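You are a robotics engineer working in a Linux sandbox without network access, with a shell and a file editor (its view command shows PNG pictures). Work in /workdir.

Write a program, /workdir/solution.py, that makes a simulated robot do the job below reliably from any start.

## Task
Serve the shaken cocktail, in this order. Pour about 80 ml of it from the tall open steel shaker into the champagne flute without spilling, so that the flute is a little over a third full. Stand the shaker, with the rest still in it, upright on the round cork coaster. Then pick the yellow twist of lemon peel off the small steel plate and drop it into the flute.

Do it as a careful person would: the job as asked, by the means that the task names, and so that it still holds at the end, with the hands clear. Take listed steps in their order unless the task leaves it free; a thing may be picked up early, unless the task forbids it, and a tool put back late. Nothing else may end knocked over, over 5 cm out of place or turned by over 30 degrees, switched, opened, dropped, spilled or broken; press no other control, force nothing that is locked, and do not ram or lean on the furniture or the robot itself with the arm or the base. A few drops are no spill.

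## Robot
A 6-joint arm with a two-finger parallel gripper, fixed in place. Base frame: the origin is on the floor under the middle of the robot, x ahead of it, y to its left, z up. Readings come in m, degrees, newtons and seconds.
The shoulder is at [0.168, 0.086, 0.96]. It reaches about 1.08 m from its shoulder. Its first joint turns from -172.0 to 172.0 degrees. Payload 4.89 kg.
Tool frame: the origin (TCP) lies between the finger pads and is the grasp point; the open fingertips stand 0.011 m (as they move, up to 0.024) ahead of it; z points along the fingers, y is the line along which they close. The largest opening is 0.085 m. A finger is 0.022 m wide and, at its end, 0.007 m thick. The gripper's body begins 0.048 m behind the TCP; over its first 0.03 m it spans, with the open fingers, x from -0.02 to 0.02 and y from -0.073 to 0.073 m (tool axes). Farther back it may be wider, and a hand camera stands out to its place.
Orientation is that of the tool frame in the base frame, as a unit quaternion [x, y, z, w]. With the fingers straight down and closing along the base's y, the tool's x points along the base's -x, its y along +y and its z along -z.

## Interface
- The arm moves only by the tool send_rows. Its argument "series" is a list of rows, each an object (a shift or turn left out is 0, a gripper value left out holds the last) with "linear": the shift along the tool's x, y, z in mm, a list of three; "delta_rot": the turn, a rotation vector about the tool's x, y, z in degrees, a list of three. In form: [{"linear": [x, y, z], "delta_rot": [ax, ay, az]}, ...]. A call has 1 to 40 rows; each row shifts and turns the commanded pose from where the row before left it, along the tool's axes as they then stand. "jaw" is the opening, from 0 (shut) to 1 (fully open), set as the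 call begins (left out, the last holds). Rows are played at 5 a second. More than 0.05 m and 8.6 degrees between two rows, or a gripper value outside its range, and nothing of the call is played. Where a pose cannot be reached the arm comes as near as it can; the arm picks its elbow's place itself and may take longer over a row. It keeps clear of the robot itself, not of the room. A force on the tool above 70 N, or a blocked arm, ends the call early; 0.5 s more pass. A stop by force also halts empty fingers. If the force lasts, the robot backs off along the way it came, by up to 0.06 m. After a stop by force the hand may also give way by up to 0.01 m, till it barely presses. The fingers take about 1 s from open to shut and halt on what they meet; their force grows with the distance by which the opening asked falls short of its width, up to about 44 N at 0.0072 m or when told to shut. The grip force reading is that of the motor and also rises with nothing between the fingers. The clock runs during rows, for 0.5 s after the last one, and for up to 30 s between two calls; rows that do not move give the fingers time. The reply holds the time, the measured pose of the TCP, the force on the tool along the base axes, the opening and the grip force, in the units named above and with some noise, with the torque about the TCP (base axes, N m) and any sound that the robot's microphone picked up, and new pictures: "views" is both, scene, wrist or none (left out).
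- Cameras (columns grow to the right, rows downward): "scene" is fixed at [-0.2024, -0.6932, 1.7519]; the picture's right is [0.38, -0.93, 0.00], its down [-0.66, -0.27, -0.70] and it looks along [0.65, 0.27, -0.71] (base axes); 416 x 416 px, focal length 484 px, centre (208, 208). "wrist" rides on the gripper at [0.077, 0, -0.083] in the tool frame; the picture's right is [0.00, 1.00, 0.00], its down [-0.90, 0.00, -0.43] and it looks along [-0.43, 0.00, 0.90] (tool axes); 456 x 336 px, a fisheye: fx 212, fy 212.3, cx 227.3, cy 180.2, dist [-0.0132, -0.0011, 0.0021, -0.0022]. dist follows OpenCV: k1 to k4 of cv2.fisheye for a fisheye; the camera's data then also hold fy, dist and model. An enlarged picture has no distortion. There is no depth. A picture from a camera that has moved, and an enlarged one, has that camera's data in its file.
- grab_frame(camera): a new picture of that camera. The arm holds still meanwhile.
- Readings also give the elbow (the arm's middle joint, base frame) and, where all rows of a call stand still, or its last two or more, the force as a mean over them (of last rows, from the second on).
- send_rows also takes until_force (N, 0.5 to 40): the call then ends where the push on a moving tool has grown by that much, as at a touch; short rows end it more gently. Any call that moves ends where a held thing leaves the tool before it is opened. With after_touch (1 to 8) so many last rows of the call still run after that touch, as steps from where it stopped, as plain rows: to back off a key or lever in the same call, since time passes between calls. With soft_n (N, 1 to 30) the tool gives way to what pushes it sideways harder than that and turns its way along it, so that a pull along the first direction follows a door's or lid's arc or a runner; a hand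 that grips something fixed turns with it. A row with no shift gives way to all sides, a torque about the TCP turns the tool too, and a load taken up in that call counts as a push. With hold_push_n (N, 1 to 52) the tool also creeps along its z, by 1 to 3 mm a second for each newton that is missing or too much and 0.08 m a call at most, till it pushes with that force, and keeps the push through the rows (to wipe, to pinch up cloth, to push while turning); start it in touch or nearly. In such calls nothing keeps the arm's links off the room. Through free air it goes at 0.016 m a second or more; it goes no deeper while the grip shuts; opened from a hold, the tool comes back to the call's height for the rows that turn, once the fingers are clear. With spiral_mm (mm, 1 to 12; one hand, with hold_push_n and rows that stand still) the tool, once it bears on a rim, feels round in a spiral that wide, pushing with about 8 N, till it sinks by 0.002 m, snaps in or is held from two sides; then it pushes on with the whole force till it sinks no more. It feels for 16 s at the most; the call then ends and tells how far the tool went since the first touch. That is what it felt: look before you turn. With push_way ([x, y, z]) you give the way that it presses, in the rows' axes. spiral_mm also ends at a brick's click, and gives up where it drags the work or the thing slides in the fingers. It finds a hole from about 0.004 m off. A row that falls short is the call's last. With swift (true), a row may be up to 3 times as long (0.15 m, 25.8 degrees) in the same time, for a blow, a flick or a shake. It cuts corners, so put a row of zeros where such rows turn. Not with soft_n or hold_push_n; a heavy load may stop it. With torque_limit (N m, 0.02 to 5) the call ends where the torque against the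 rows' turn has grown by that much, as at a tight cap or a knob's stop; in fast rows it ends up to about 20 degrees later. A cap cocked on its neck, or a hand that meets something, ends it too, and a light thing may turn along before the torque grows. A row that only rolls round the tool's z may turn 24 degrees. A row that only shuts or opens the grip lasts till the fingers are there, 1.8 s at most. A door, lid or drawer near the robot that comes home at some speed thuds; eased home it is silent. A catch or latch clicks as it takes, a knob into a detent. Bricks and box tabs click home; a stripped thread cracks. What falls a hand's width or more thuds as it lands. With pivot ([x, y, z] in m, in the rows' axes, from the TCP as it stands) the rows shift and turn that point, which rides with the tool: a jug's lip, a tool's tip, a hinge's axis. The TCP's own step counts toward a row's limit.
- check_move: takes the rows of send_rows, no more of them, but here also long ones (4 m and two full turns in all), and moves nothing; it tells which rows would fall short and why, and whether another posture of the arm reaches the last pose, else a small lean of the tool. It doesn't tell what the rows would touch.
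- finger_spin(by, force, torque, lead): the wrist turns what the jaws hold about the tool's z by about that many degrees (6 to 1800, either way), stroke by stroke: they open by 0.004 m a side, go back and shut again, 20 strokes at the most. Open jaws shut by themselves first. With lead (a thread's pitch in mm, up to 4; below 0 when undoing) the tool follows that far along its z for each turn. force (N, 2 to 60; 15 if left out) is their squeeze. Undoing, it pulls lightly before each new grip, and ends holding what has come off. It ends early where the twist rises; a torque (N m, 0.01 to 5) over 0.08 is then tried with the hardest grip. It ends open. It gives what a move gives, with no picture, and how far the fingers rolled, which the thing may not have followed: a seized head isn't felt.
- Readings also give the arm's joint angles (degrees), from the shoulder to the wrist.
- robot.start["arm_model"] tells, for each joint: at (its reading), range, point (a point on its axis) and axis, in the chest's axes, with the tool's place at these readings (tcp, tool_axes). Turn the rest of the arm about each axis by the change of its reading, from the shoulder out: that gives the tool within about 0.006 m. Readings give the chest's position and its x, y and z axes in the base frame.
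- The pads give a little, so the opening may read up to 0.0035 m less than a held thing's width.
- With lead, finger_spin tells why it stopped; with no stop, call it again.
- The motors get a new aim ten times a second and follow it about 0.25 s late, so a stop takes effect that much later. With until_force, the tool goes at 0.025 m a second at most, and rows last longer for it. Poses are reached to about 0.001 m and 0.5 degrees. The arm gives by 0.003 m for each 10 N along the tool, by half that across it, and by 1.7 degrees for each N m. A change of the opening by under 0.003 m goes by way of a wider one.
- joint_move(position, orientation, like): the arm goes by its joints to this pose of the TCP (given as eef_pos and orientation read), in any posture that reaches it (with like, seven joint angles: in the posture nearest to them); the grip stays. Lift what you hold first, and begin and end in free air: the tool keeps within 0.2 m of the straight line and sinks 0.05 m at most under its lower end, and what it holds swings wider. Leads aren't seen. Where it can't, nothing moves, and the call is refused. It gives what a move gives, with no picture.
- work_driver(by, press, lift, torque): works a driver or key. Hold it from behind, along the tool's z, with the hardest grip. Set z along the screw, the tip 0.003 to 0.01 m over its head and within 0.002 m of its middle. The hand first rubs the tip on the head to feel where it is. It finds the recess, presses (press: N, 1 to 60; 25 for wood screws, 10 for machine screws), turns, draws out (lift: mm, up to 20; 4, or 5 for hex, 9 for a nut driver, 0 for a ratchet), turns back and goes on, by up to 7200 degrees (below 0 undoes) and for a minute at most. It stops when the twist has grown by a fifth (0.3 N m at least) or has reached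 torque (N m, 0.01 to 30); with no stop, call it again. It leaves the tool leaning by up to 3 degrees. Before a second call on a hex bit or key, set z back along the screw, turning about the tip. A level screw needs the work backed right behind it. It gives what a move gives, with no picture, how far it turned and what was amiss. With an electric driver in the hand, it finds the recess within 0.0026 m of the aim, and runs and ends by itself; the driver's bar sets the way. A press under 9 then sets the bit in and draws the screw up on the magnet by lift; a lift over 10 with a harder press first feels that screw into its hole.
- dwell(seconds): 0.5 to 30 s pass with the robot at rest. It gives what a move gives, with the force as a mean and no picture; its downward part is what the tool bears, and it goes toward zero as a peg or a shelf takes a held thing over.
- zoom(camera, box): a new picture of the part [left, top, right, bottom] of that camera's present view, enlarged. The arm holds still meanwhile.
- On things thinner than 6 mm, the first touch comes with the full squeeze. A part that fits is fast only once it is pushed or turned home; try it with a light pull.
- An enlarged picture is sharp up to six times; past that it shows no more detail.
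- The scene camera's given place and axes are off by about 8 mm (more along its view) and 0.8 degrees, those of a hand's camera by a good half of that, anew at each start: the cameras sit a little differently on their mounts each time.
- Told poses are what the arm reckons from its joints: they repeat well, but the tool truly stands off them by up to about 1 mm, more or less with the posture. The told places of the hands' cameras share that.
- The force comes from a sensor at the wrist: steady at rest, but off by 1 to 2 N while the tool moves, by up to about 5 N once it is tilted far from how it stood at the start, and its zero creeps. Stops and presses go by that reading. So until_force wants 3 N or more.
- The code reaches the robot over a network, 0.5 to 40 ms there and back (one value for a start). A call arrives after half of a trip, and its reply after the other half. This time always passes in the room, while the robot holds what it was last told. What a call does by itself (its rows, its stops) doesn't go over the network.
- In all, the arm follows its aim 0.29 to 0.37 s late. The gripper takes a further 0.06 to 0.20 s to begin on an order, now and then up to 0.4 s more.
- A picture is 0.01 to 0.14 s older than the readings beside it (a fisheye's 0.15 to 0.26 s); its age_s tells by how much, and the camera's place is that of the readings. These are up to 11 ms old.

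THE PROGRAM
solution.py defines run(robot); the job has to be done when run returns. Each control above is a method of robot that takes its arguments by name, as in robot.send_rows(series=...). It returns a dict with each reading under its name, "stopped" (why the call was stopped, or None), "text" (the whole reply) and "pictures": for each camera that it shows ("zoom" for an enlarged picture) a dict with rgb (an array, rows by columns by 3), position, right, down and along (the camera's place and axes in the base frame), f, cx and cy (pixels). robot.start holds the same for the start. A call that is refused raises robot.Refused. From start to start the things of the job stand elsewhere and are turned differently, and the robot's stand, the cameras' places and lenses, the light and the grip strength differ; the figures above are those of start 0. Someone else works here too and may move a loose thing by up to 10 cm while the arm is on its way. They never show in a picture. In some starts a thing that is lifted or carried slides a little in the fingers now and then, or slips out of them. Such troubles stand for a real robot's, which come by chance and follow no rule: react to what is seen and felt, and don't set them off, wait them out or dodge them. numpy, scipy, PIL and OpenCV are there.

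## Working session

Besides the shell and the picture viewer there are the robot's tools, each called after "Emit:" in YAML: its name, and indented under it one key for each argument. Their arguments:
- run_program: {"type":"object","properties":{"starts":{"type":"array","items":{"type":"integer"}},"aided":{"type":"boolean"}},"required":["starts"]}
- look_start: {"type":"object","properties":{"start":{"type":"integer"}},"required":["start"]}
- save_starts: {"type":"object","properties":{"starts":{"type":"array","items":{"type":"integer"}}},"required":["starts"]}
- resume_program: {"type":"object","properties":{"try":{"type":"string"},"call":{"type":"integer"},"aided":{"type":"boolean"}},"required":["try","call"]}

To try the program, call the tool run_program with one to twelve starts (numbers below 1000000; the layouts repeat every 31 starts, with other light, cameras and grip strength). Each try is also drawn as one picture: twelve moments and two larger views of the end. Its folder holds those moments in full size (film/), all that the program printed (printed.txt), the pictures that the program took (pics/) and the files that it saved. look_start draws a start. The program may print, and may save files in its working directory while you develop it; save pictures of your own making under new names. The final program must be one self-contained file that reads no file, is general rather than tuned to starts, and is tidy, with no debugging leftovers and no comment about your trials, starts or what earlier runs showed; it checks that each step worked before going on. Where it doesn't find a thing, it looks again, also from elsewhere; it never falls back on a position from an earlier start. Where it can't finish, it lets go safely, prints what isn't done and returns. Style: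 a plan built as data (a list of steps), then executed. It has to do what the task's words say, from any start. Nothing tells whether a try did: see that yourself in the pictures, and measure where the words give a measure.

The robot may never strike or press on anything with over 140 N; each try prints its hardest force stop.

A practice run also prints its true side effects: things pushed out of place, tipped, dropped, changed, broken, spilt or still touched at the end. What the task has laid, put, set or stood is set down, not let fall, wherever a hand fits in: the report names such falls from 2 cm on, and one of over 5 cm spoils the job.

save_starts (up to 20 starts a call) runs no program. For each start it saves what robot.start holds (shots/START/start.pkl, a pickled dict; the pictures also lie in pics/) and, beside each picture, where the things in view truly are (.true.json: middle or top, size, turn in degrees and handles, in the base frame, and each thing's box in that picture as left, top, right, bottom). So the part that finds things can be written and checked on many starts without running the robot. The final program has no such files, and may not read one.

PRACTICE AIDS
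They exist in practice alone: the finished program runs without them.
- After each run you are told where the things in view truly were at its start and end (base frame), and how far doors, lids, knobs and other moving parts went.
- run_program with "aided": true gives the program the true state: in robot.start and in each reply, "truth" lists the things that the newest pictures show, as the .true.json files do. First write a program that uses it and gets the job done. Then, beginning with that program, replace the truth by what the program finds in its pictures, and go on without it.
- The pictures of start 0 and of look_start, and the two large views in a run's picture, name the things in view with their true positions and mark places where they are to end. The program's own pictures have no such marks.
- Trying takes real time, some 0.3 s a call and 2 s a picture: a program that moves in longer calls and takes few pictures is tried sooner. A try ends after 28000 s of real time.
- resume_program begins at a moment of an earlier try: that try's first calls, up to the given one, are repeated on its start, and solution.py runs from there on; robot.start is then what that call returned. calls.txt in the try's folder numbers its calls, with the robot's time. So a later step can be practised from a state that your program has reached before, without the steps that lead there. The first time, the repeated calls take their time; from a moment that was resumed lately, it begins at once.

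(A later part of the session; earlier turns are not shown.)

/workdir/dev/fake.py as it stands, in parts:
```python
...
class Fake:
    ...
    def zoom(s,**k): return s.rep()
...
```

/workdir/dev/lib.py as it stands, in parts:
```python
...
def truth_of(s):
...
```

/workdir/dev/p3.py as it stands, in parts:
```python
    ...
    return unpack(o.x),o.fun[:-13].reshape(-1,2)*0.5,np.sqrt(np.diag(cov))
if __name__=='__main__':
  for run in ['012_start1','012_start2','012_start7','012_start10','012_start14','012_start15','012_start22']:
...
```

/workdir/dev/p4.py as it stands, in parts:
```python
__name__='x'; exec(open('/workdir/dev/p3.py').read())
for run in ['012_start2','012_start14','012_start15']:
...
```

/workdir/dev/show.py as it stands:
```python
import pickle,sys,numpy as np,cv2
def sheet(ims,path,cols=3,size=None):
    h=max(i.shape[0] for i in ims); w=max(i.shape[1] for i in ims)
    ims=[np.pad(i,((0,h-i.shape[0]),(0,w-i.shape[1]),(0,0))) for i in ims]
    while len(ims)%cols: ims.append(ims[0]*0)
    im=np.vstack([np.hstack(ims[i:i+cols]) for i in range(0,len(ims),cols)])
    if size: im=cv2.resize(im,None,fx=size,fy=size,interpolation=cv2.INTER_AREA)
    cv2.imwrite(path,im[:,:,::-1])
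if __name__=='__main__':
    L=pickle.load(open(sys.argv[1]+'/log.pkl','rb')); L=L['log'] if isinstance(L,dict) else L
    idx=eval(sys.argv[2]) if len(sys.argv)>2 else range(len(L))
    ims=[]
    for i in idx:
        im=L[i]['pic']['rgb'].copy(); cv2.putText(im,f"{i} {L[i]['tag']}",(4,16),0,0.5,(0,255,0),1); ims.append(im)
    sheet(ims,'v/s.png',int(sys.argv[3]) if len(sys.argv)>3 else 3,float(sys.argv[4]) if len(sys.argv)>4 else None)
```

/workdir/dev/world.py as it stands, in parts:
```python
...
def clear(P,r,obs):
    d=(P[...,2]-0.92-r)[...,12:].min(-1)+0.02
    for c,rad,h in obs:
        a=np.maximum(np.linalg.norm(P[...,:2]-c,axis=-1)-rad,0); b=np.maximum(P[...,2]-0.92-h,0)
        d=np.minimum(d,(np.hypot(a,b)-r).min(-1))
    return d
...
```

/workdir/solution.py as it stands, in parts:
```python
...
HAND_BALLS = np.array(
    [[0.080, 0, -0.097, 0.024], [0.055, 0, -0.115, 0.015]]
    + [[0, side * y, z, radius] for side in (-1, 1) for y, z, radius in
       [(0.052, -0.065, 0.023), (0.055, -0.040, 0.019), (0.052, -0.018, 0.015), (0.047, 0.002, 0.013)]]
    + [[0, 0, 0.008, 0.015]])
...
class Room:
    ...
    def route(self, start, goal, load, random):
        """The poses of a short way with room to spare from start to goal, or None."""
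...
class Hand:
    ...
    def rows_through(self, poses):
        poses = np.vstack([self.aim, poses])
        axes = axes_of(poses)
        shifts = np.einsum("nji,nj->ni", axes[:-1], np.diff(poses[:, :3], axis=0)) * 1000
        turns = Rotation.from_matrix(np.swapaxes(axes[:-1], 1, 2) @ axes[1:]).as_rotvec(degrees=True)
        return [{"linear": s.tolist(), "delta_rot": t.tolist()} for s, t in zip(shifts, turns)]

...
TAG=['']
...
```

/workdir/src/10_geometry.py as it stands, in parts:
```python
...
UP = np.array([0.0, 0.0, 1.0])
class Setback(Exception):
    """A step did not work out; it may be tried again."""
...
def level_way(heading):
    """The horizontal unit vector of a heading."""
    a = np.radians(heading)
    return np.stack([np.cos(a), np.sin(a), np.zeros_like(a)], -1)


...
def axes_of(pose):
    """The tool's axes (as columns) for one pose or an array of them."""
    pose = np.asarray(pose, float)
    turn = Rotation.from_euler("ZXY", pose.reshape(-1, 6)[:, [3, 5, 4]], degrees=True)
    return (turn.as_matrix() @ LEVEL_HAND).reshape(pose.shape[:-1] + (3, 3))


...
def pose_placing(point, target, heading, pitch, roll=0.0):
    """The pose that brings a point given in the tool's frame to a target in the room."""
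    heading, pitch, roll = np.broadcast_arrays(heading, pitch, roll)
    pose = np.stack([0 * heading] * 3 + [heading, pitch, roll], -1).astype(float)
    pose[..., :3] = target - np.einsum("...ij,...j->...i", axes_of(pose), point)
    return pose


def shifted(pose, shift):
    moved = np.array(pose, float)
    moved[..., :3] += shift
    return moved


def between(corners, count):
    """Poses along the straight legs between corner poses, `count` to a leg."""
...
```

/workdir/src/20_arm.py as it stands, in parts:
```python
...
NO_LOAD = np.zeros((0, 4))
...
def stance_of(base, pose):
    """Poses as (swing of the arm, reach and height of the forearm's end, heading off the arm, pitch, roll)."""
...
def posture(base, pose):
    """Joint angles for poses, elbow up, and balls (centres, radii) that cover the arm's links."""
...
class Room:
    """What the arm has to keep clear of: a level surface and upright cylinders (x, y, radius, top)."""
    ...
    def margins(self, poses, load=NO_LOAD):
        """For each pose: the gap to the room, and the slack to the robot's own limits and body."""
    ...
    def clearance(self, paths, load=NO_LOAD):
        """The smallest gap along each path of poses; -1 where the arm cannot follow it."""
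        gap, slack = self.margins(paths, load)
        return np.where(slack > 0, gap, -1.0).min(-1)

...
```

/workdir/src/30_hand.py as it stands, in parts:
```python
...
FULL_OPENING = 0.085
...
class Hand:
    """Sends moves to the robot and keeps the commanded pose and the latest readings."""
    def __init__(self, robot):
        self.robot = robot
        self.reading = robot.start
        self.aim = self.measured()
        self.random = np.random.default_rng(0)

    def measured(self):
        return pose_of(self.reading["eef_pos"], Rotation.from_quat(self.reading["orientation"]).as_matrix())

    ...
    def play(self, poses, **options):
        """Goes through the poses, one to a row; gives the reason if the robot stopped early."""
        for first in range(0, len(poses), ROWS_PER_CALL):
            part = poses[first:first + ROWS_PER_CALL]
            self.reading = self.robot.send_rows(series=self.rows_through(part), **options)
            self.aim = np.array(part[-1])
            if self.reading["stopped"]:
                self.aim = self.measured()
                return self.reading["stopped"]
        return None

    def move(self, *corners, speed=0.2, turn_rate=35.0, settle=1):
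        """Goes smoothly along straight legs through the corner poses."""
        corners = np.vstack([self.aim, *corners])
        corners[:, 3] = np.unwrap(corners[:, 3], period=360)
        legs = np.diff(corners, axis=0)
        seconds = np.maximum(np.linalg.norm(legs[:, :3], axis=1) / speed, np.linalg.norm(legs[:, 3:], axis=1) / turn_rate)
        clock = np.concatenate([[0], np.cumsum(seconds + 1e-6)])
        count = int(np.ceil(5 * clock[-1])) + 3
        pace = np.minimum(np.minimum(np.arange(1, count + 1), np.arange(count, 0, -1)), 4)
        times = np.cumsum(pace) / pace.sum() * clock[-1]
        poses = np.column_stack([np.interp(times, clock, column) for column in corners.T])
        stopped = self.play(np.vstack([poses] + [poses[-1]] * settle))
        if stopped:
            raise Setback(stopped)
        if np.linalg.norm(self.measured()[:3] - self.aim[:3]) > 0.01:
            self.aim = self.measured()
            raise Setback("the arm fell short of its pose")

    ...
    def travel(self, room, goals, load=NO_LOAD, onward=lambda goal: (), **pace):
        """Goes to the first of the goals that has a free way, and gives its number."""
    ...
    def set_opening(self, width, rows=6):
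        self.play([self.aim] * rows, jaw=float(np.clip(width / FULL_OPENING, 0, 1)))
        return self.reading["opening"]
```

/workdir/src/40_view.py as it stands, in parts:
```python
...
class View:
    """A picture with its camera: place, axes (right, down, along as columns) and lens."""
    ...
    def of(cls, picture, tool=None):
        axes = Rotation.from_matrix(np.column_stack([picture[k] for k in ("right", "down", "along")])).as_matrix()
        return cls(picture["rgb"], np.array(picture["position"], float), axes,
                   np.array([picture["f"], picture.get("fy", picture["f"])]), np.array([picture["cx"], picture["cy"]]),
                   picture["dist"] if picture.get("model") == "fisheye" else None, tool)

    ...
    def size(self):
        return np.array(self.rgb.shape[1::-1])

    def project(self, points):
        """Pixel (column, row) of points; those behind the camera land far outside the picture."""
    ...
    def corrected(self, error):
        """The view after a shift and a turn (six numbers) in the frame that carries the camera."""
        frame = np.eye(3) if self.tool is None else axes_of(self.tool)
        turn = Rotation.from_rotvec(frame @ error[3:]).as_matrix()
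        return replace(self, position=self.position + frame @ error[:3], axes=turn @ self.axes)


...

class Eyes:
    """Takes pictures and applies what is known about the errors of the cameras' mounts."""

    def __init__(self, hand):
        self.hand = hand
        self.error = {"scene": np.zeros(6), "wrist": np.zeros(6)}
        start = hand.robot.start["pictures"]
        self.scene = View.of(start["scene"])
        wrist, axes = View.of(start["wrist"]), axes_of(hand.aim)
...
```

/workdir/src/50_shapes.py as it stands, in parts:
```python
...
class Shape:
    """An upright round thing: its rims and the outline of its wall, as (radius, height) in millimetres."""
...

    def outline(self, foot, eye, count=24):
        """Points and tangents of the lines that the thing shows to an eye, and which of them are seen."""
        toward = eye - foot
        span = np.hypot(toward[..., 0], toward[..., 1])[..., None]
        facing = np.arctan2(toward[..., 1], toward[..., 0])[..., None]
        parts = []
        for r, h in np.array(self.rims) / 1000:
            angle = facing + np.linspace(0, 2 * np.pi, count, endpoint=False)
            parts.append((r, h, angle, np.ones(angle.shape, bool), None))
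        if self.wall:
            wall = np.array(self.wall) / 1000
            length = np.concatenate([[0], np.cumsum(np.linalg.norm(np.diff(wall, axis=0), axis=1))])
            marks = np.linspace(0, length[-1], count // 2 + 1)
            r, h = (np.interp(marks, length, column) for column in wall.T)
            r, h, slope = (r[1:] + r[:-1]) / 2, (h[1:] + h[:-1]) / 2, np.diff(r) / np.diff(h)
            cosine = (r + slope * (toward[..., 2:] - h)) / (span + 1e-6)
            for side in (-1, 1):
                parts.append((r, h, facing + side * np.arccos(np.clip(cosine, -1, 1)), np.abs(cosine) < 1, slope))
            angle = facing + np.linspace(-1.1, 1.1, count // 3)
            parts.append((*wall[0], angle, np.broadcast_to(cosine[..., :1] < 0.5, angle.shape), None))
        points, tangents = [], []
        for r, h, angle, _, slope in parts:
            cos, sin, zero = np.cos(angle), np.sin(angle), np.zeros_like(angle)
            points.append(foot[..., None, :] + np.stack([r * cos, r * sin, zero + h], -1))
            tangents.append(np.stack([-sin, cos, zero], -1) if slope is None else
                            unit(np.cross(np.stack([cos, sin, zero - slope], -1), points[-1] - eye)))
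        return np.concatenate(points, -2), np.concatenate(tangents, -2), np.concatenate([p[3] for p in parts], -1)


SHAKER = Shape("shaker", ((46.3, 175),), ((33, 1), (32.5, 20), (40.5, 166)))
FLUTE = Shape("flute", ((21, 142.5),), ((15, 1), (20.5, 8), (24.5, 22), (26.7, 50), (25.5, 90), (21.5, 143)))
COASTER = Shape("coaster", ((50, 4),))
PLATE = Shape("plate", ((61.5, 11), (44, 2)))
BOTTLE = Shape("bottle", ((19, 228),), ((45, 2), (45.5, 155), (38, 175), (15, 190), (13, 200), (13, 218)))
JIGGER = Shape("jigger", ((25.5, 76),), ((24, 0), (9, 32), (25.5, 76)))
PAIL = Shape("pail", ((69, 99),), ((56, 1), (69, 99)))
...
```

```bash
cd /workdir && python3 - <<'E'
s=open('src/30_hand.py').read()
s=s.replace('''        self.random = np.random.default_rng(0)
''','''        self.at_rest = True
        self.random = np.random.default_rng(0)
''')
s=s.replace('''            self.aim = np.array(part[-1])
''','''            self.aim, self.at_rest = np.array(part[-1]), False
''')
s=s.replace('''    def move(self, *corners, speed=0.2, turn_rate=35.0, settle=1):''','''    def wait(self, seconds=0.8):
        self.reading, self.at_rest = self.robot.dwell(seconds=seconds), True

    def move(self, *corners, speed=0.2, turn_rate=35.0):''')
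s=s.replace("np.vstack([poses] + [poses[-1]] * settle)","np.vstack([poses, poses[-1]])")
open('src/30_hand.py','w').write(s)
s=open('src/40_view.py').read()
a=s.index('class Eyes:')
s=s[:a]+'''AHEAD = np.array([[228.0, 130.0]])                      # where in the hand camera's picture to look
ASIDE = np.array([[85.0, 85.0], [370.0, 85.0]])         # the same with the shaker in the way


class Eye:
    """The hand camera, with what is known about the error of its mount."""

    def __init__(self, hand):
        self.hand = hand
        self.error = np.zeros(6)
        view, axes = View.of(hand.robot.start["pictures"]["wrist"]), axes_of(hand.aim)
        self.mount = replace(view, position=(view.position - hand.aim[:3]) @ axes, axes=axes.T @ view.axes)

    def at(self, pose):
        """The camera as it would stand at a pose of the hand."""
        axes = axes_of(pose)
        return replace(self.mount, position=pose[:3] + axes @ self.mount.position, axes=axes @ self.mount.axes,
                       tool=pose).corrected(self.error)

    def take(self, control, **arguments):
        if not self.hand.at_rest:
            self.hand.wait()
        picture = next(iter(control(camera="wrist", **arguments)["pictures"].values()))
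        return View.of(picture, self.hand.measured()).corrected(self.error)

    def frame(self):
        return self.take(self.hand.robot.grab_frame)

    def enlarge(self, pixel, half):
        """An enlarged square part of the picture, round a pixel."""
        half = np.clip(half, 38, self.mount.size.min() / 2)
        column, row = np.clip(pixel, half, self.mount.size - half)
        box = [float(edge) for edge in (column - half, row - half, column + half, row + half)]
        return self.take(self.hand.robot.zoom, box=box)

    def close_up(self, point, radius):
        """An enlarged picture of the ball of this radius round a point."""
        whole = self.at(self.hand.aim)
        return self.enlarge(whole.project(point), whole.focal[0] * np.arctan2(radius, np.linalg.norm(point - whole.position)))

    def poses_facing(self, point, heading, pitch, distance, pixels):
        """Poses from which a point shows at one of these pixels, those nearest to the wish first."""
        grid = np.meshgrid(np.arange(-180, 180, 10), [-16, -8, 0, 8, 16], [0.85, 1.0, 1.15, 1.3, 1.5], range(len(pixels)))
        turn, tip, scale, which = (values.ravel() for values in grid)
        flat = (pixels - self.mount.centre) / self.mount.focal
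        angle = np.linalg.norm(flat, axis=1, keepdims=True)
        sights = np.hstack([flat / angle * np.sin(angle), np.cos(angle)]) @ self.mount.axes.T
        poses = pose_placing(self.mount.position + distance * scale[:, None] * sights[which], point, heading + turn, pitch + tip)
        return poses[np.argsort((turn / 40) ** 2 + (tip / 10) ** 2 + (np.log(scale) / 0.2) ** 2)]
'''
open('src/40_view.py','w').write(s)
E
cat > src/70_job.py <<'E'
# ---------------------------------------------------------------- the job

HEADINGS = np.arange(-180.0, 180.0, 5.0)
GRASP_HEIGHT, GRASP_PITCH, GRASP_DEPTH = 0.11, 36.0, 0.007      # the shaker's axis lies this far beyond the TCP
CARRY_HEIGHT = 0.165                                            # of the shaker's foot: over the flute's rim
LIP_RADIUS, LIP_BEFORE_AXIS, LIP_OVER_MOUTH = 0.046, 0.008, 0.012
HOVER_TILT = 68.0
FINGERTIP = 0.023                                               # beyond the TCP, when nearly shut
DROP_PITCH = 30.0


@dataclass
class Grip:
    """How the shaker sits in the hand: its rim's middle in the tool's frame, and the pitch that holds it upright."""
    rim: np.ndarray
    upright: float

    @property
    def axis(self):
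        return level_way(self.upright)[[0, 2, 1]] * [1, 1, -1]

    @property
    def lip(self):
        return self.rim + LIP_RADIUS * np.cross(self.axis, [0, 1, 0])

    def at_height(self, height):
        return self.rim + (height - SHAKER.height) * self.axis

    @property
    def load(self):
        return np.array([[*self.at_height(h), r] for h, r in [(0.02, 0.04), (0.065, 0.04), (0.11, 0.043), (0.16, 0.05)]])


class Bartender:
    def __init__(self, robot):
        self.hand = Hand(robot)
        self.eye = Eye(self.hand)
        self.base = np.array(robot.start["chest position"]) + robot.start["arm_model"]["joints"][0]["point"] * np.array([1, 1, 0])
        self.surface = 0.92
        self.places = {}
        self.grip = None

    @property
    def load(self):
        return NO_LOAD if self.grip is None else self.grip.load

    def room(self, without=None):
        return Room(self.base, self.surface, [(*foot[:2], shape.radius, foot[2] + shape.height)
                                              for shape, foot in self.places.items() if shape is not without])

    def pace(self):
        return {} if self.grip is None else {"speed": 0.12, "turn_rate": 25.0}

    def go_and_face(self, room, point, heading, pitch, distance):
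        """Goes to where the hand camera has a free view of a point."""
        poses = self.eye.poses_facing(point, heading, pitch, distance, AHEAD if self.grip is None else ASIDE)
        self.hand.travel(room, poses[room.clearance(poses[:, None], self.load) > 0.025][::3], self.load, **self.pace())

    def roomiest(self, paths, target):
        """Of the paths (corner poses) that work on the target, those that are free, the best first."""
        gaps = self.room(without=target).clearance(between(paths, 5), self.load)
        change = stance_of(self.base, paths[:, 0]) - stance_of(self.base, self.hand.aim)
        spare = np.minimum.reduce([np.roll(gaps, k) for k in range(-2, 3)]) if len(paths) == len(HEADINGS) else gaps
        cost = 10 * np.exp(-gaps / 0.015) + (spare < 0) + np.abs(change[:, 3]) / 200
        order = [i for i in np.argsort(cost) if gaps[i] > 0.005]
        if not order:
            raise Setback(f"no room for the hand at the {target.name}")
        return paths[order]

    def begin_path(self, paths, target):
        """Travels to the beginning of the best of the paths, and gives its heading."""
        paths = self.roomiest(paths, target)
        onward = {tuple(path[0]): between(path, 4) for path in paths}
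        self.hand.travel(self.room(), paths[:, 0], self.load, lambda goal: [onward[tuple(goal)]], **self.pace())
        return self.hand.aim[3]

    # ------------------------------------------------------------ the shaker

    def grasp_path(self, heading):
        middle = self.places[SHAKER] + GRASP_HEIGHT * UP
        before, grasp = (pose_placing(np.array([0, 0, GRASP_DEPTH + back]), middle, heading, GRASP_PITCH) for back in (0.08, 0))
        return np.stack([shifted(before, 0.13 * UP), before, grasp, shifted(grasp, CARRY_HEIGHT * UP)], -2)

    def pick_up_shaker(self):
        self.hand.set_opening(FULL_OPENING)
        heading = self.begin_path(self.grasp_path(HEADINGS), SHAKER)
        for corner, speed in [(1, 0.12), (2, 0.06)]:
            self.confirm(SHAKER)
            self.hand.move(self.grasp_path(heading)[corner], speed=speed)
        if not 0.068 < self.hand.set_opening(0, rows=8) < 0.081:
            raise Setback("the fingers missed the shaker")
        raised = self.grasp_path(heading)[3]
        del self.places[SHAKER]
        self.hand.move(raised, speed=0.08)
        self.measure_grip()

    def pour_pose(self, heading, tilt, lowered):
        """The shaker's lip over the flute: close over its mouth, or so high that the whole shaker clears it."""
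        high = CARRY_HEIGHT + SHAKER.height * np.cos(np.radians(tilt + 4.5))
        lip = (self.places[FLUTE] - LIP_BEFORE_AXIS * level_way(heading)
               + (FLUTE.height + LIP_OVER_MOUTH if lowered else high) * UP)
        return pose_placing(self.grip.lip, lip, heading, self.grip.upright + tilt)

    def pour_path(self, heading):
        stages = [(30, False), (50, False), (HOVER_TILT, False), (HOVER_TILT + 4, True), (90, True)]
        return np.stack([self.pour_pose(heading, *stage) for stage in stages], -2)

    def glance_at(self, shape, heading):
        self.go_and_face(self.room(), self.places[shape] + shape.height / 2 * UP, heading, self.grip.upright + 30, 0.36)
        self.confirm(shape)

    def pour(self):
        self.glance_at(FLUTE, self.roomiest(self.pour_path(HEADINGS), FLUTE)[0, 0, 3])
        heading = self.begin_path(self.pour_path(HEADINGS), FLUTE)
        self.hand.move(self.pour_path(heading)[1:3], speed=0.1, turn_rate=14)
        self.measure_grip()
        self.confirm_mouth()
        self.hand.move(self.pour_path(heading)[3], speed=0.04, turn_rate=4)
        self.dose(heading)
        self.hand.move(self.pour_pose(heading, HOVER_TILT, True), turn_rate=10)
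        self.hand.wait(2.0)
        self.hand.move(self.pour_path(heading)[2::-1], speed=0.1, turn_rate=14)

    def stand_path(self, heading):
        top = self.places[COASTER] + 0.006 * UP
        down, above, back = (pose_placing(self.grip.at_height(0) + [0, 0, away], top + rise * UP, heading, self.grip.upright)
                             for rise, away in [(0, 0), (CARRY_HEIGHT, 0), (0, 0.08)])
        return np.stack([above, down, back, shifted(back, 0.13 * UP)], -2)

    def touch_down(self, depth):
        """Lowers the hand until it meets something, by `depth` at the most."""
        steps = np.arange(0.001, depth, 0.001)
        return self.hand.play(shifted(np.tile(self.hand.aim, (len(steps), 1)), -steps[:, None] * UP), until_force=4)

    def stand_shaker(self):
        grip = self.grip
        self.grip = replace(grip)
        paths = self.roomiest(self.stand_path(HEADINGS)[:, :2] + [0, 0, 0.03, 0, 0, 0], COASTER)
        self.glance_at(COASTER, paths[0, 0, 3])
        heading = self.begin_path(self.stand_path(HEADINGS)[:, :2] + [0, 0, 0.03, 0, 0, 0], COASTER)
        self.measure_grip()
        path = self.stand_path(heading)
        self.hand.move(shifted(path[1], 0.012 * UP), speed=0.08)
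        self.note(self.touch_down(0.024), path[1])
        self.hand.set_opening(FULL_OPENING, rows=8)
        self.grip = None
        self.places[SHAKER] = self.places[COASTER] + 0.006 * UP
        self.hand.move(path[2], speed=0.06)
        self.confirm(SHAKER)
        self.hand.move(path[3], speed=0.12)
        self.confirm(SHAKER)

    # ------------------------------------------------------------ the twist

    def twist_path(self, heading):
        floor = self.twist[0] * [1, 1, 0] + (self.surface + 0.002) * UP
        return np.stack([pose_placing(np.array([0, 0, FINGERTIP]), floor + rise * UP, heading, 90.0) for rise in (0.17, 0.07, 0.014)], -2)

    def pick_up_twist(self):
        heading = self.begin_path(self.twist_path(self.twist[1] + np.array([0.0, 180.0])), PLATE)
        self.hand.set_opening(0.046)
        for corner in (1, 2):
            self.confirm_twist()
            self.hand.move(self.twist_path(heading)[corner], speed=0.08)
        self.note(self.touch_down(0.024), self.twist_path(heading)[2])
        self.hand.move(shifted(self.hand.measured(), 0.004 * UP))
        self.note(self.hand.set_opening(0.021, rows=8), self.hand.aim)
        self.hand.move(self.twist_path(heading)[1::-1], speed=0.08)
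        self.measure_twist()

    def drop_path(self, heading):
        mouth = self.places[FLUTE] + (FLUTE.height + 0.016) * UP
        drop = pose_placing(self.twist_in_hand, mouth, heading, DROP_PITCH)
        return np.stack([shifted(drop, rise * UP - back * level_way(heading)) for rise, back in [(0.10, 0.10), (0.03, 0.035), (0, 0)]], -2)

    def drop_twist(self):
        heading = self.begin_path(self.drop_path(HEADINGS), FLUTE)
        for corner in (1, 2):
            self.confirm(FLUTE)
            self.hand.move(self.drop_path(heading)[corner], speed=0.06)
        self.measure_twist()
        self.hand.set_opening(0.05, rows=10)
        self.measure_twist()
        self.hand.move(self.drop_path(heading)[1::-1], speed=0.08)
        self.confirm(FLUTE)


E
cat > dev/rec.py <<'E'
# ---- development recorder
import pickle, time, traceback
LOG=[]; TRUTH={}; TAG=['']
def _truth(reply):
    for t in reply.get('truth') or []: TRUTH[t['name']]=t
def _log(hand,camera,reply,err=None):
    _truth(reply); r=hand.reading
    LOG.append(dict(cam=camera,pic=next(iter(reply['pictures'].values())),tool=hand.measured() if camera=='wrist' else None,aim=hand.aim.copy(),err=err,truth=reply.get('truth'),tag=TAG[0],clock=reply.get('clock',r['clock']),opening=r['opening'],grip_force=r['grip_force']))
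_take=Eye.take
def _rec(self,control,**k):
    def c(**kk):
        reply=control(**kk); _log(self.hand,'wrist',reply,self.error.copy()); return reply
    return _take(self,c,**k)
Eye.take=_rec
def scene_zoom(hand,point,half):
    v=View.of(hand.robot.start['pictures']['scene']); c,r=np.clip(v.project(point),half,416-half)
    _log(hand,'scene',hand.robot.zoom(camera='scene',box=[float(x) for x in (c-half,r-half,c+half,r+half)]))
def dump(robot,**k): pickle.dump(dict(start=dict(robot.start),log=LOG,**k),open('log.pkl','wb'))
E
cat > dev/e6.py <<'E'
NAMES={SHAKER:'cocktail shaker',FLUTE:'champagne flute',COASTER:'coaster'}
class Aided(Bartender):
    def true(self,sh): return np.array([*TRUTH[NAMES[sh]]['centre'][:2],0.92])
    def note(self,x,pose): print(TAG[0],'note',str(x)[:40],'dz %.1f'%(1e3*(self.hand.measured()[2]-pose[2])),'F',self.hand.reading['grip_force'],end='|')
    def survey(self):
        _truth(self.hand.robot.start)
        tw=TRUTH['lemon twist']; Rz=Rotation.from_euler('z',tw['yaw'],degrees=True).as_matrix()[:2,:2]
        f=lambda x,y: np.append(np.array(tw['centre'][:2])+Rz@(np.array([x,y])-[0.568,-0.659]),0.92)
        self.places={sh:self.true(sh) for sh in NAMES}
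        self.places.update({BOTTLE:f(.174,-.428),JIGGER:f(.381,-.495),PLATE:f(.57,-.66),PAIL:f(.81,-.45),Shape('tray',((154,125),)):f(-.162,-.598),Shape('far',((90,320),)):f(.99,-.45)})
        self.twist=(np.array(tw['centre']),tw['yaw'])
        ctr=np.median([self.places[s] for s in (SHAKER,COASTER,PLATE,BOTTLE,JIGGER)],0)+0.05*UP
        rho=np.degrees(np.arctan2(*(ctr-self.base)[1::-1])); high=Room(self.base,0.92+0.25,[])
        for n,(dh,pitch) in enumerate([(-100,52),(180,70),(100,52)]):
            TAG[0]=f'survey{n}'
            self.go_and_face(high,ctr+0.03*level_way(rho),rho+dh,pitch,0.5)
            for px in [(c,r) for r in (62,180) for c in (110,228,346)]: self.eye.enlarge(np.array(px),62)
    def confirm(self,sh):
        self.eye.close_up(self.places[sh]+sh.height/2*UP,max(sh.height/2,sh.radius)+0.03)
        if sh is SHAKER: self.eye.frame()
        p=self.true(sh); d=np.linalg.norm(p[:2]-self.places[sh][:2])
        if d>0.004: print(TAG[0],'MOVED',sh.name,round(d,3),self.hand.reading['clock'],end='|')
        self.places[sh][:2]=p[:2]
        if d>0.02: raise Setback('moved')
    def confirm_mouth(self):
        self.eye.enlarge(np.array([228,50]),50)
        d=np.linalg.norm(self.true(FLUTE)-self.places[FLUTE])
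        if d>0.004: print('MOVED flute at hover',d); self.places[FLUTE]=self.true(FLUTE); raise Setback('moved')
    def measure_grip(self):
        self.eye.frame(); t=TRUTH['cocktail shaker']; p=self.hand.measured(); A=axes_of(p)
        c=(np.array(t['centre'])-p[:3])@A; up=p[4]-t['tilt'] if p[4]>50 else GRASP_PITCH
        g=Grip(np.zeros(3),up); g.rim=c*[1,0,1]+0.088*g.axis; self.grip=g
        print(TAG[0],'grip',(c*1e3).round().astype(int),round(up,1),t['tilt'],self.hand.reading['opening'],end='|')
    def dose(self,heading):
        for tilt in [76,78,80,81.3,82.3,82.3]:
            TAG[0]=f'pour{tilt}'
            self.hand.move(self.pour_pose(heading,tilt,True),turn_rate=2); self.hand.wait(2.5)
            self.eye.enlarge(np.array([228,50]),50); scene_zoom(self.hand,self.places[FLUTE]+0.07*UP,45)
        self.eye.frame()
    def confirm_twist(self):
        self.eye.close_up(self.twist[0],0.07); t=TRUTH['lemon twist']; d=np.linalg.norm(np.array(t['centre'])-self.twist[0])
        self.twist=(np.array(t['centre']),t['yaw'])
        if d>0.004: print(TAG[0],'MOVED twist',round(d,3),end='|')
        if d>0.02: raise Setback('moved')
    def measure_twist(self):
        p=self.hand.measured(); A=axes_of(p); self.eye.close_up(p[:3]+0.02*A[:,2],0.035); t=TRUTH['lemon twist']
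        print(TAG[0],'twist',((np.array(t['centre'])-p[:3])@A*1e3).round().astype(int),self.hand.reading['opening'],end='|')
        self.twist_in_hand=np.array([0,0,0.020])
    def final(self):
        self.go_and_face(self.room(),self.places[FLUTE]+0.07*UP,self.hand.aim[3],60,0.3); self.confirm(FLUTE); scene_zoom(self.hand,self.places[FLUTE]+0.07*UP,45)
def run(robot):
    try:
        b=Aided(robot)
        for name in ['survey','pick_up_shaker','pour','stand_shaker','pick_up_twist','drop_twist','final']:
            for k in range(3):
                TAG[0]=name
                try: getattr(b,name)(); break
                except Setback as e:
                    print('SETBACK',name,str(e)[:150],b.hand.reading['clock'],end='|')
                    if str(e)!='moved': scene_zoom(b.hand,b.hand.aim[:3],100); b.eye.frame(); return
    except Exception: traceback.print_exc()
    finally: dump(robot)
E
python3 - <<'E'
import pickle
s=pickle.load(open('/workdir/shots/0/start.pkl','rb')); print(s.keys()); print(s['arm_model'])
E
```

```text
dict_keys(['stopped', 'text', 'clock', 'eef_pos', 'orientation', 'wrist_force', 'torque', 'opening', 'grip_force', 'joint angles', 'elbow', 'chest position', 'chest axes', 'pictures', 'arm_model'])
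{'at': [-51.66, -18.81, 0.0, 79.95, 61.12, 90.0, -51.65], 'range': [[-170.0, 170.0], [-95.0, 112.0], [0.0, 0.0], [2.0, 164.0], [-66.0, 273.0], [-170.0, 170.0], [-175.0, 175.0]], 'point': [[0.06, 0.0, 0.0], [0.1682, 0.0856, 0.0], [0.1682, 0.0856, 0.0], [-0.0195, 0.1118, 0.4023], [0.1935, -0.1575, 0.5915], [0.2931, -0.0787, 0.5915], [0.3551, -0.1571, 0.4915]], 'axis': [[0.0, 0.0, 1.0], [0.7844, 0.6203, 0.0], [0.0, 0.0, 0.0], [0.7844, 0.6203, 0.0], [-0.7844, -0.6203, 0.0], [-0.6203, 0.7844, 0.0004], [-0.0002, 0.0004, -1.0]], 'slides': [False, False, False, False, False, False, False], 'tcp': [0.3551, -0.1571, 0.3494], 'tool_axes': [[-1.0, 0.0003, 0.0002], [0.0003, 1.0, 0.0004], [-0.0002, 0.0004, -1.0]]}
```

```bash
cd /workdir && python3 - <<'E'
s=open('src/70_job.py').read()
s=s.replace('''robot.start["arm_model"]["joints"][0]["point"] * np.array([1, 1, 0])''','''robot.start["arm_model"]["point"][0]''')
open('src/70_job.py','w').write(s)
E
cat > dev/fake.py <<'E'
"""kinematic dry run of solution.py without the simulator"""
import sys,pickle,json,numpy as np,os
ns={'__name__':'__main__'}; exec(compile(open('/workdir/solution.py').read(),'/workdir/solution.py','exec'),ns); Rot=ns['Rotation']
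class Fake:
    def __init__(s,n):
        s.start=pickle.load(open(f'/workdir/shots/{n}/start.pkl','rb')); T=[]
        for cam in ['scene','wrist']: T+=json.load(open(f'/workdir/shots/{n}/pics/000_{cam}.true.json'))['things']
        s.T={t['name']:t for t in T}; s.start['truth']=list(s.T.values()); s.p=np.array(s.start['eef_pos']); s.R=Rot.from_quat(s.start['orientation']).as_matrix(); s.t=0; s.open=0.085; s.held=None
    def rep(s,camera='wrist'):
        if s.held:
            n,c,a=s.held; s.T[n]['centre']=(s.p+s.R@c).tolist(); s.T[n]['tilt']=round(np.degrees(np.arccos(min(1,(s.R@a)[2]))),1)
        return dict(s.start,eef_pos=s.p.tolist(),orientation=Rot.from_matrix(s.R).as_quat().tolist(),clock=round(s.t,1),opening=s.open,pictures={camera:s.start['pictures'][camera]})
    def send_rows(s,series,jaw=None,until_force=None,**k):
        if jaw is not None:
            s.rep(); s.open=jaw*0.085; s.held=None
            if jaw<0.3:
                n='cocktail shaker' if jaw==0 else 'lemon twist'; s.open=0.075 if jaw==0 else 0.025
                s.held=(n,(np.array(s.T[n]['centre'])-s.p)@s.R,s.R[2].copy())
        for r in series[:12 if until_force else 99]:
            assert np.linalg.norm(r['linear'])<50 and np.linalg.norm(r['delta_rot'])<8.6,r
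            s.p=s.p+s.R@np.array(r['linear'])/1000; s.R=s.R@Rot.from_rotvec(r['delta_rot'],degrees=True).as_matrix(); s.t+=0.2
        return dict(s.rep(),stopped='touch' if until_force else None)
    def zoom(s,camera,**k): return s.rep(camera)
    def dwell(s,seconds): s.t+=seconds; return s.rep()
    grab_frame=zoom
    def check_move(s,**k): return {'text':'ok'}
os.chdir('/tmp')
for n in eval(sys.argv[1]):
    print('\nstart',n,end=' '); f=Fake(n); ns['LOG'].clear(); ns['run'](f); print('T',round(f.t))
E
cat src/[1-7]*.py dev/rec.py dev/e6.py > solution.py; time python3 dev/fake.py "[0,1]"; python3 dev/fake.py "range(2,31)" | grep -o "start [0-9]*\|SETBACK[^|]*\|T [0-9]*$\|Error.*" | tr '\n' ' '
```

```text
start 0 pick_up_shaker grip [-18   0  20] 36.0 0.0 0.075|pour grip [-18   0  20] 36.0 68.0 0.075|stand_shaker grip [-18   0  20] 36.0 0.0 0.075|stand_shaker note touch dz 0.0 F 0.0|SETBACK pick_up_twist no room for the hand at the plate 100.0|T 100

start 1 SETBACK pick_up_shaker no room for the hand at the shaker 14.0|T 15
start 2 T 144 start 3 T 143 start 4 SETBACK pick_up_twist no room for the hand at the plate 105.6 T 106 start 5 T 151 start 6 SETBACK pick_up_shaker no room for the hand at the shaker 13.4 T 14 start 7 T 134 start 8 T 146 start 9 T 145 start 10 SETBACK pick_up_twist no room for the hand at the plate 102.8 T 103 start 11 T 150 start 12 T 145 start 13 SETBACK pick_up_shaker no room for the hand at the shaker 13.6 T 14 start 14 SETBACK pick_up_twist no room for the hand at the plate 107.2 T 107 start 15 SETBACK pick_up_twist no room for the hand at the plate 102.4 T 102 start 16 T 139 start 17 T 136 start 18 SETBACK pick_up_twist no room for the hand at the plate 105.8 T 106 start 19 T 142 start 20 T 140 start 21 T 141 start 22 T 149 start 23 T 135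 start 24 T 144 start 25 SETBACK pick_up_shaker no room for the hand at the shaker 13.2 T 14 start 26 T 144 start 27 SETBACK pick_up_shaker no room for the hand at the shaker 12.4 T 13 start 28 T 146 start 29 SETBACK pick_up_twist no room for the hand at the plate 101.4 T 101 start 30 T 145 
real	0m4.668s
user	0m4.401s
sys	0m0.395s
```

```bash
cd /workdir && python3 - <<'E'
s=open('src/70_job.py').read()
s=s.replace('''        return Room(self.base, self.surface, [(*foot[:2], shape.radius, foot[2] + shape.height)
                                              for shape, foot in self.places.items() if shape is not without])''','''        return Room(self.base, self.surface, [(*foot[:2], radius, foot[2] + top) for shape, foot in self.places.items()
                                              if shape is not without for radius, top in shape.cylinders])''')
open('src/70_job.py','w').write(s)
s=open('src/50_shapes.py').read()
s=s.replace('''    def outline(self''','''    @property
    def cylinders(self):
        """Radius and top of a few cylinders that together hold the thing."""
        corners = self.rims + self.wall
        return [(r / 1000, h / 1000 + 0.004) for r, h in corners if not any(a > r - 1 and b > h for a, b in corners)]

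    def outline(self''')
open('src/50_shapes.py','w').write(s)
E
cat > dev/t3.py <<'E'
exec(open('/workdir/dev/lib.py').read())
class B(Bartender):
    def __init__(s,n):
        T=truth_of(n); s.base=np.array([.06,0,.96]); s.surface=.92; s.grip=None
        s.places={sh:np.append(T[sh.name],.92) for sh in [SHAKER,FLUTE,COASTER,BOTTLE,JIGGER,PLATE,PAIL,Shape('tray',((154,125),))]}
        s.twist=(np.append(T['twist'],.927),45 if n in(7,11) else 0)
if __name__=='__main__':
  print([ (s.name,s.cylinders) for s in [SHAKER,FLUTE,BOTTLE]])
  for n in [1,6,13,25,27,10,2]:
    b=B(n); P=between(b.grasp_path(HEADINGS),5); g,sl=b.room(SHAKER).margins(P); ok=sl.min(1)>0
    i=np.where(ok,g.min(1),-1).argmax(); print(n,HEADINGS[i],(g[i]*1e3).round().astype(int),posture(b.base,P[i,10])[0].round())
  for n in [0,4,10,14,15,18,29]:
    b=B(n); b.places[SHAKER]=b.places[COASTER]; P=between(b.twist_path(np.array([0.,180])),3); g,sl=b.room(PLATE).margins(P)
    print(n,(g.min(1)*1e3).round(),(sl.min(1)*1e3).round(),posture(b.base,P[:,[0,-1]])[0].round().astype(int).tolist())
E
python3 dev/t3.py
```

```text
[('shaker', [(0.046299999999999994, 0.179)]), ('flute', [(0.026699999999999998, 0.054000000000000006), (0.0255, 0.094), (0.0215, 0.147)]), ('bottle', [(0.019, 0.232), (0.0455, 0.159), (0.038, 0.179)])]
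1 -165.0 [75 75 75 69 47 23 18 10  6  5  6 29 57 69 69 70] [-74.  17. 102. 117. 144. -88.]
6 -175.0 [68 65 58 49 39 32 24 18 13  8 -4  5 15 29 37 56] [-82.  15. 104. 114. 144. -84.]
13 -175.0 [67 67 68 68 70 71 68 56 41 27 13 38 62 60 60 59] [-84.  21.  95. 116. 144. -89.]
25 -175.0 [64 64 64 65 59 53 48 42 27 13  1 25 49 59 59 59] [-85.  19.  99. 118. 144. -90.]
27 -180.0 [64 66 66 59 50 26 18 14 13 14  5 30 42 56 65 65] [-87.  13. 107. 115. 144. -85.]
10 35.0 [24 21 20 19 19 19 20 22 24 26 22 28 29 29 28 28] [-100.   28.   75.   59.   55.   30.]
2 -150.0 [93 93 92 91 90 67 58 48 41 37 34 39 42 55 66 78] [-61.   8. 114. 123. 144. -92.]
0 [16. 16.] [-36. -36.] [[[-62, 61, 0, 61, 90, 118], [-62, 51, 43, 94, 90, 118]], [[-62, 61, 0, 61, 90, -62], [-62, 51, 43, 94, 90, -62]]]
4 [16. 16.] [-36. -36.] [[[-66, 62, 0, 62, 90, 114], [-66, 53, 38, 92, 90, 114]], [[-66, 62, 0, 62, 90, -66], [-66, 53, 38, 92, 90, -66]]]
10 [16. 16.] [-36. -36.] [[[-62, 61, 0, 61, 90, 118], [-62, 51, 43, 94, 90, 118]], [[-62, 61, 0, 61, 90, -62], [-62, 51, 43, 94, 90, -62]]]
14 [16. 16.] [-36. -36.] [[[-66, 62, 0, 62, 90, 114], [-66, 53, 38, 92, 90, 114]], [[-66, 62, 0, 62, 90, -66], [-66, 53, 38, 92, 90, -66]]]
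15 [16. 16.] [-8. -8.] [[[-70, 54, 14, 68, 90, 110], [-70, 48, 48, 96, 90, 110]], [[-70, 54, 14, 68, 90, -70], [-70, 48, 48, 96, 90, -70]]]
18 [16. 16.] [-36. -36.] [[[-62, 61, 0, 61, 90, 118], [-62, 51, 43, 94, 90, 118]], [[-62, 61, 0, 61, 90, -62], [-62, 51, 43, 94, 90, -62]]]
29 [16. 16.] [-36. -36.] [[[-62, 61, 0, 61, 90, 118], [-62, 51, 43, 94, 90, 118]], [[-62, 61, 0, 61, 90, -62], [-62, 51, 43, 94, 90, -62]]]
```

```bash
cd /workdir && cat > dev/t4.py <<'E'
__name__='x'; exec(open('/workdir/dev/t3.py').read())
for n in [1,6,27]:
    b=B(n); print(n,{k.name:v[:2].round(2).tolist() for k,v in b.places.items()})
    H=HEADINGS[::3]; P=between(b.grasp_path(H),5); g,sl=b.room(SHAKER).margins(P); J=posture(b.base,P)[0]
    m,_=Room(b.base,0,[]).margins(P)
    for i,h in enumerate(H):
        k=sl[i].argmin()
        print(int(h),'gap',int(g[i].min()*1e3),'mast',int(m[i].min()*1e3),'slack',int(sl[i].min()*1e3),k,J[i,k].round().astype(int).tolist() ,end=' ; ' if i%2==0 else '\n')
E
python3 dev/t4.py; cat dev/feas4.py
```

```text
1 {'shaker': [0.15, -0.56], 'flute': [0.3, -0.56], 'coaster': [0.55, -0.41], 'bottle': [0.17, -0.38], 'jigger': [0.38, -0.44], 'plate': [0.57, -0.61], 'pail': [0.81, -0.4], 'tray': [-0.16, -0.55]}
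-180 gap 0 mast 70 slack -11 0 [-69, 24, 59, 57, 139, -57] ; -165 gap 5 mast 68 slack 4 10 [-74, 17, 102, 117, 144, -88]
-150 gap -37 mast 67 slack 5 0 [-68, 4, 93, 107, 143, -103] ; -135 gap -45 mast 66 slack 17 0 [-70, -3, 105, 132, 137, -128]
-120 gap -29 mast 66 slack 29 10 [-82, 9, 126, 182, 120, -155] ; -105 gap -34 mast 70 slack 0 10 [-89, 6, 131, 190, 103, -170]
-90 gap -35 mast 24 slack -11 10 [-97, 3, 135, 191, 84, 176] ; -75 gap -26 mast -26 slack 17 10 [-105, 1, 135, 187, 66, 161]
-60 gap -45 mast -45 slack 42 5 [-121, -16, 137, 155, 45, 133] ; -45 gap -44 mast -44 slack 38 0 [-125, -17, 113, 109, 37, 107]
-30 gap -44 mast -44 slack 36 8 [-120, 0, 119, 118, 36, 90] ; -15 gap -44 mast -44 slack 39 10 [-116, 8, 109, 102, 38, 71]
0 gap -35 mast -35 slack 49 10 [-115, 14, 97, 82, 43, 52] ; 15 gap -21 mast -21 slack 63 10 [-112, 21, 86, 67, 50, 38]
30 gap -12 mast -12 slack 31 0 [-112, 37, 34, 23, 60, 24] ; 45 gap 15 mast 15 slack -36 0 [-108, 55, 0, 5, 68, 17]
60 gap -21 mast 44 slack -36 0 [-103, 57, 0, 4, 76, 10] ; 75 gap -52 mast 73 slack -36 0 [-98, 58, 0, 4, 84, 4]
90 gap -62 mast 96 slack -36 0 [-93, 58, 0, 4, 92, -2] ; 105 gap -58 mast 111 slack -36 0 [-88, 58, 0, 5, 101, -8]
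120 gap -62 mast 119 slack -36 0 [-84, 58, 0, 6, 109, -14] ; 135 gap -45 mast 118 slack -36 0 [-79, 57, 0, 8, 117, -22]
150 gap -9 mast 112 slack -37 0 [-75, 56, 0, 12, 125, -31] ; 165 gap 5 mast 87 slack -10 10 [-76, 28, 77, 72, 135, -47]
6 {'shaker': [0.07, -0.55], 'flute': [0.32, -0.65], 'coaster': [0.41, -0.41], 'bottle': [0.07, -0.43], 'jigger': [0.28, -0.5], 'plate': [0.47, -0.66], 'pail': [0.71, -0.45], 'tray': [-0.26, -0.6]}
-180 gap 7 mast 61 slack -6 0 [-76, 15, 73, 69, 142, -66] ; -165 gap -27 mast 61 slack 4 0 [-75, 5, 89, 94, 144, -89]
-150 gap -19 mast 63 slack 9 0 [-76, -3, 102, 120, 141, -116] ; -135 gap -23 mast 65 slack 28 0 [-80, -10, 113, 141, 132, -140]
-120 gap -24 mast 61 slack 13 10 [-93, 4, 132, 187, 111, -163] ; -105 gap -43 mast 14 slack -15 10 [-102, 1, 137, 192, 93, -178]
-90 gap -43 mast -33 slack 5 10 [-111, -2, 139, 189, 73, 167] ; -75 gap -45 mast -45 slack 33 5 [-128, -22, 141, 159, 50, 142]
-60 gap -45 mast -45 slack 41 0 [-134, -24, 119, 115, 39, 115] ; -45 gap -44 mast -44 slack 36 0 [-136, -16, 108, 91, 36, 89]
-30 gap -44 mast -44 slack 36 10 [-126, 2, 118, 111, 36, 79] ; -15 gap -44 mast -44 slack 45 10 [-125, 8, 106, 89, 41, 58]
0 gap -44 mast -44 slack 57 10 [-123, 15, 95, 74, 47, 43] ; 15 gap -48 mast -48 slack 63 0 [-123, 27, 50, 31, 58, 28]
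30 gap -35 mast -35 slack 23 0 [-119, 39, 30, 19, 65, 20] ; 45 gap -10 mast -10 slack -36 0 [-114, 55, 0, 3, 73, 13]
60 gap -32 mast 15 slack -36 0 [-109, 56, 0, 3, 81, 7] ; 75 gap -35 mast 40 slack -36 0 [-104, 57, 0, 3, 89, 1]
90 gap -42 mast 59 slack -36 0 [-99, 57, 0, 4, 97, -5] ; 105 gap -27 mast 71 slack -36 0 [-94, 57, 0, 5, 105, -11]
120 gap -13 mast 76 slack -36 0 [-89, 57, 0, 6, 113, -18] ; 135 gap 21 mast 77 slack -37 0 [-85, 56, 0, 9, 121, -26]
150 gap 24 mast 76 slack -7 0 [-81, 38, 34, 31, 129, -36] ; 165 gap 15 mast 63 slack -12 8 [-81, 23, 82, 76, 138, -53]
27 {'shaker': [0.02, -0.53], 'flute': [0.18, -0.55], 'coaster': [0.48, -0.38], 'bottle': [0.07, -0.38], 'jigger': [0.28, -0.44], 'plate': [0.47, -0.61], 'pail': [0.71, -0.4], 'tray': [-0.26, -0.55]}
-180 gap 4 mast 57 slack 0 1 [-80, 9, 85, 81, 143, -73] ; -165 gap -45 mast 61 slack 4 0 [-80, 0, 96, 103, 144, -98]
-150 gap -28 mast 65 slack 14 0 [-82, -8, 109, 128, 139, -124] ; -135 gap -17 mast 57 slack 33 10 [-94, 4, 131, 182, 122, -153]
-120 gap -32 mast 26 slack 1 10 [-102, 1, 137, 190, 105, -169] ; -105 gap -43 mast -27 slack -12 10 [-111, -3, 140, 191, 85, 176]
-90 gap -45 mast -45 slack 18 10 [-121, -5, 141, 186, 65, 161] ; -75 gap -45 mast -45 slack 33 6 [-137, -21, 141, 153, 45, 132]
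-60 gap -45 mast -45 slack 37 0 [-143, -25, 116, 101, 37, 102] ; -45 gap -44 mast -44 slack 36 9 [-135, -6, 126, 119, 36, 89]
-30 gap -44 mast -44 slack 39 10 [-133, 2, 116, 100, 38, 69] ; -15 gap -44 mast -44 slack 50 10 [-131, 9, 104, 82, 43, 51]
0 gap -44 mast -44 slack 64 0 [-133, 18, 63, 38, 54, 32] ; 15 gap -62 mast -62 slack 59 0 [-128, 28, 48, 28, 61, 24]
30 gap -52 mast -52 slack 21 0 [-123, 40, 29, 18, 68, 17] ; 45 gap -29 mast -29 slack -36 0 [-118, 55, 0, 2, 76, 10]
60 gap -44 mast -6 slack -36 0 [-113, 56, 0, 2, 84, 4] ; 75 gap -48 mast 15 slack -36 0 [-108, 57, 0, 3, 92, -1]
90 gap -49 mast 32 slack -36 0 [-102, 57, 0, 3, 100, -7] ; 105 gap -37 mast 43 slack -36 0 [-98, 56, 0, 5, 108, -14]
120 gap -12 mast 49 slack -36 0 [-93, 56, 0, 6, 116, -21] ; 135 gap 25 mast 54 slack -19 0 [-89, 42, 26, 23, 124, -29]
150 gap 23 mast 61 slack -9 10 [-90, 24, 84, 72, 134, -45] ; 165 gap 11 mast 56 slack -12 0 [-82, 19, 65, 56, 138, -54]
src=open('dev/feas.py').read().split("if __name__")[0]; exec(src); exec(open('dev/world.py').read())
PITCH=36
H=np.arange(-180,180,5); Rs=np.array([tool_frame(h,PITCH) for h in H])
def selfgap(P,r):
    a,b=P[...,:22,:],P[...,32:,:]
    return (np.linalg.norm(a[...,:,None,:]-b[...,None,:,:],axis=-1)-r[:22,None]-r[None,32:]).min((-1,-2))
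P,r=balls(np.array([-45.8, 2.5, 116.9, 166.8, 148.0, -142.5])); print(selfgap(P,r))
for s in range(31):
    T,obs=layout(s); fl=(T['flute'][:2],.027,.143); line=f'{s:2d}'
    c=pickle.load(open(f'shots/{s}/start.pkl','rb'))['pictures']['scene']; ctr=c['position']+c['along']*(0.92-c['position'][2])/c['along'][2]
    line+=f" ctr {np.round(ctr[:2],2)} far {[round(float(np.linalg.norm(T[k][:2]-ctr[:2])),2) for k in ('shaker','flute','coaster','twist')]}"
    for name in ('shaker','coaster'):
        p=np.append(T[name][:2],1.03); d=np.ones(len(H))
        for back,up in ((0.007,0),(0.065,0),(0.065,0.08),(0,0.08)):
            q=ik(p-back*Rs[...,2]+up*UP,Rs,1); P,r=balls(q); d=np.minimum(d,np.where(okq(q)&(selfgap(P,r)>0.02),clear(P,r,obs+[fl]),-1))
        line+=f' | {d.max()*1000:3.0f} n={(d>0.035).sum():2d}'
    b=[x for x in best_pour(T['flute'],obs,90) if x[2]==1]; good=[x for x in b if x[0]>0.035]; vis=0
    for d,h,_ in good:
        p,R=pour_pose(T['flute'],h,1,82,90); P,r=balls(ik(p,R,1)); ax=R@np.array([np.cos(np.radians(PITCH)),0,-np.sin(np.radians(PITCH))])
        P=np.vstack([P,p+ax*np.array([-0.08,-0.04,0,0.03])[:,None]]); r=np.r_[r,[.04]*4]
        F=np.append(T['flute'][:2],0.965); v=unit(c['position']-F); w=P-F; dist=np.linalg.norm(w-(w@v)[:,None]*v,axis=1)-r
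        vis+=dist.min()>0.03
    print(line,f'| pour {b[0][0]} n={len(good)} vis={vis}')
```

```bash
cd /workdir && cat > dev/e7.py <<'E'
import re
def run(robot):
    hand=Hand(robot); base=np.array([.06,0,.96]); room=Room(base,0.5,[])
    def own(P):
        j,c,r=posture(base,P); h=P[:,None,:3]+HAND_BALLS[:,:3]@np.swapaxes(axes_of(P),-1,-2)
        d=np.linalg.norm(h[:,:,None]-c[:,None,:19],axis=-1)-HAND_BALLS[:,3,None]-r[:19]
        return d.min((1,2)),j
    for xyz,pitch in [((.07,-.55,1.03),36),((.07,-.55,1.12),36),((.2,-.5,1.03),36),((.3,-.6,1.03),36),((.3,-.45,1.1),30),((.4,-.4,1.03),36),((.4,-.4,1.15),45)]:
        rho=np.degrees(np.arctan2(xyz[1],xyz[0]-.06))
        for a,b in [(275,195),(165,245)]:
            P=np.array([[*xyz,rho+h,pitch,0] for h in np.linspace(a,b,21)])
            if a<200: P=np.array([[*xyz,rho+h,pitch+20*max(0,1-k/4),0] for k,h in enumerate(np.linspace(a,b,21))])
            way=room.route(hand.aim,P[0],NO_LOAD,hand.random)
            if way is None: print(xyz,a,'no way'); continue
            t=robot.check_move(series=hand.rows_through(np.vstack([way[3::3],P])))['text']; n=len(way[3::3])
            m=re.search(r'short: row (\d+)',t); o,j=own(P)
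            if m:
                k=int(m.group(1))-n-1; print(xyz,a,'k',k,'own',(o[max(k-2,0):k+1]*1e3).round(),j[max(k,0)].round().astype(int).tolist(),t[t.index('('):][:60])
            else: print(xyz,a,'ok min own',round(o.min()*1e3),'max q5',j[:,4].max().round())
E
cat src/[1-7]*.py dev/e7.py > solution.py
```

```text
(no output)
```

Emit:
run_program:
  starts: [6]
  aided: true

```text
start 6: the program ran to its end; ended at 3 s after 14 calls; force stops 0; side effects: none; picture: runs/014_start6/film.png
truly, at the start (base frame, m): cocktail shaker middle [0.073, -0.545, 1.008], turned 4.0 degrees; champagne flute middle [0.318, -0.652, 0.991], turned -31.0 degrees; coaster middle [0.409, -0.412, 0.923], turned 172.0 degrees; lemon twist middle [0.468, -0.659, 0.927], turned 0.0 degrees; ice cube middle [0.664, -0.429, 1.007], turned 154.0 degrees; jigger middle [0.281, -0.495, 0.958], turned 0.0 degrees; ice cube middle [0.707, -0.402, 1.007], turned 92.0 degrees; ice cube middle [0.666, -0.474, 1.007], turned -151.0 degrees
truly, at the end (base frame, m): cocktail shaker middle [0.073, -0.545, 1.008], turned 4.0 degrees; champagne flute middle [0.318, -0.652, 0.991], turned -31.0 degrees; coaster middle [0.409, -0.412, 0.923], turned 172.0 degrees; lemon twist middle [0.468, -0.659, 0.927], turned 0.0 degrees; ice cube middle [0.664, -0.429, 1.007], turned 154.0 degrees; jigger middle [0.281, -0.495, 0.958], turned 0.0 degrees; ice cube middle [0.707, -0.402, 1.007], turned 92.0 degrees; ice cube middle [0.666, -0.474, 1.007], turned -151.0 degrees
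(0.07, -0.55, 1.03) 275 ok min own 8 max q5 144.0
(0.07, -0.55, 1.03) 165 ok min own 10 max q5 135.0
(0.07, -0.55, 1.12) 275 ok min own 8 max q5 144.0
(0.07, -0.55, 1.12) 165 ok min own 10 max q5 135.0
(0.2, -0.5, 1.03) 275 ok min own 8 max q5 144.0
(0.2, -0.5, 1.03) 165 ok min own 10 max q5 135.0
(0.3, -0.6, 1.03) 275 ok min own 8 max q5 144.0
(0.3, -0.6, 1.03) 165 k 4 own [88. 68. 47.] [-77, 69, 0, 16, 98, -6] (row 23: joint 3 at its end (1 is at the shoulder); short by
(0.3, -0.45, 1.1) 275 ok min own -1 max q5 150.0
(0.3, -0.45, 1.1) 165 ok min own 3 max q5 138.0
(0.4, -0.4, 1.03) 275 ok min own 8 max q5 144.0
(0.4, -0.4, 1.03) 165 ok min own 10 max q5 135.0
(0.4, -0.4, 1.15) 275 ok min own 22 max q5 135.0
(0.4, -0.4, 1.15) 165 ok min own 23 max q5 129.0
```

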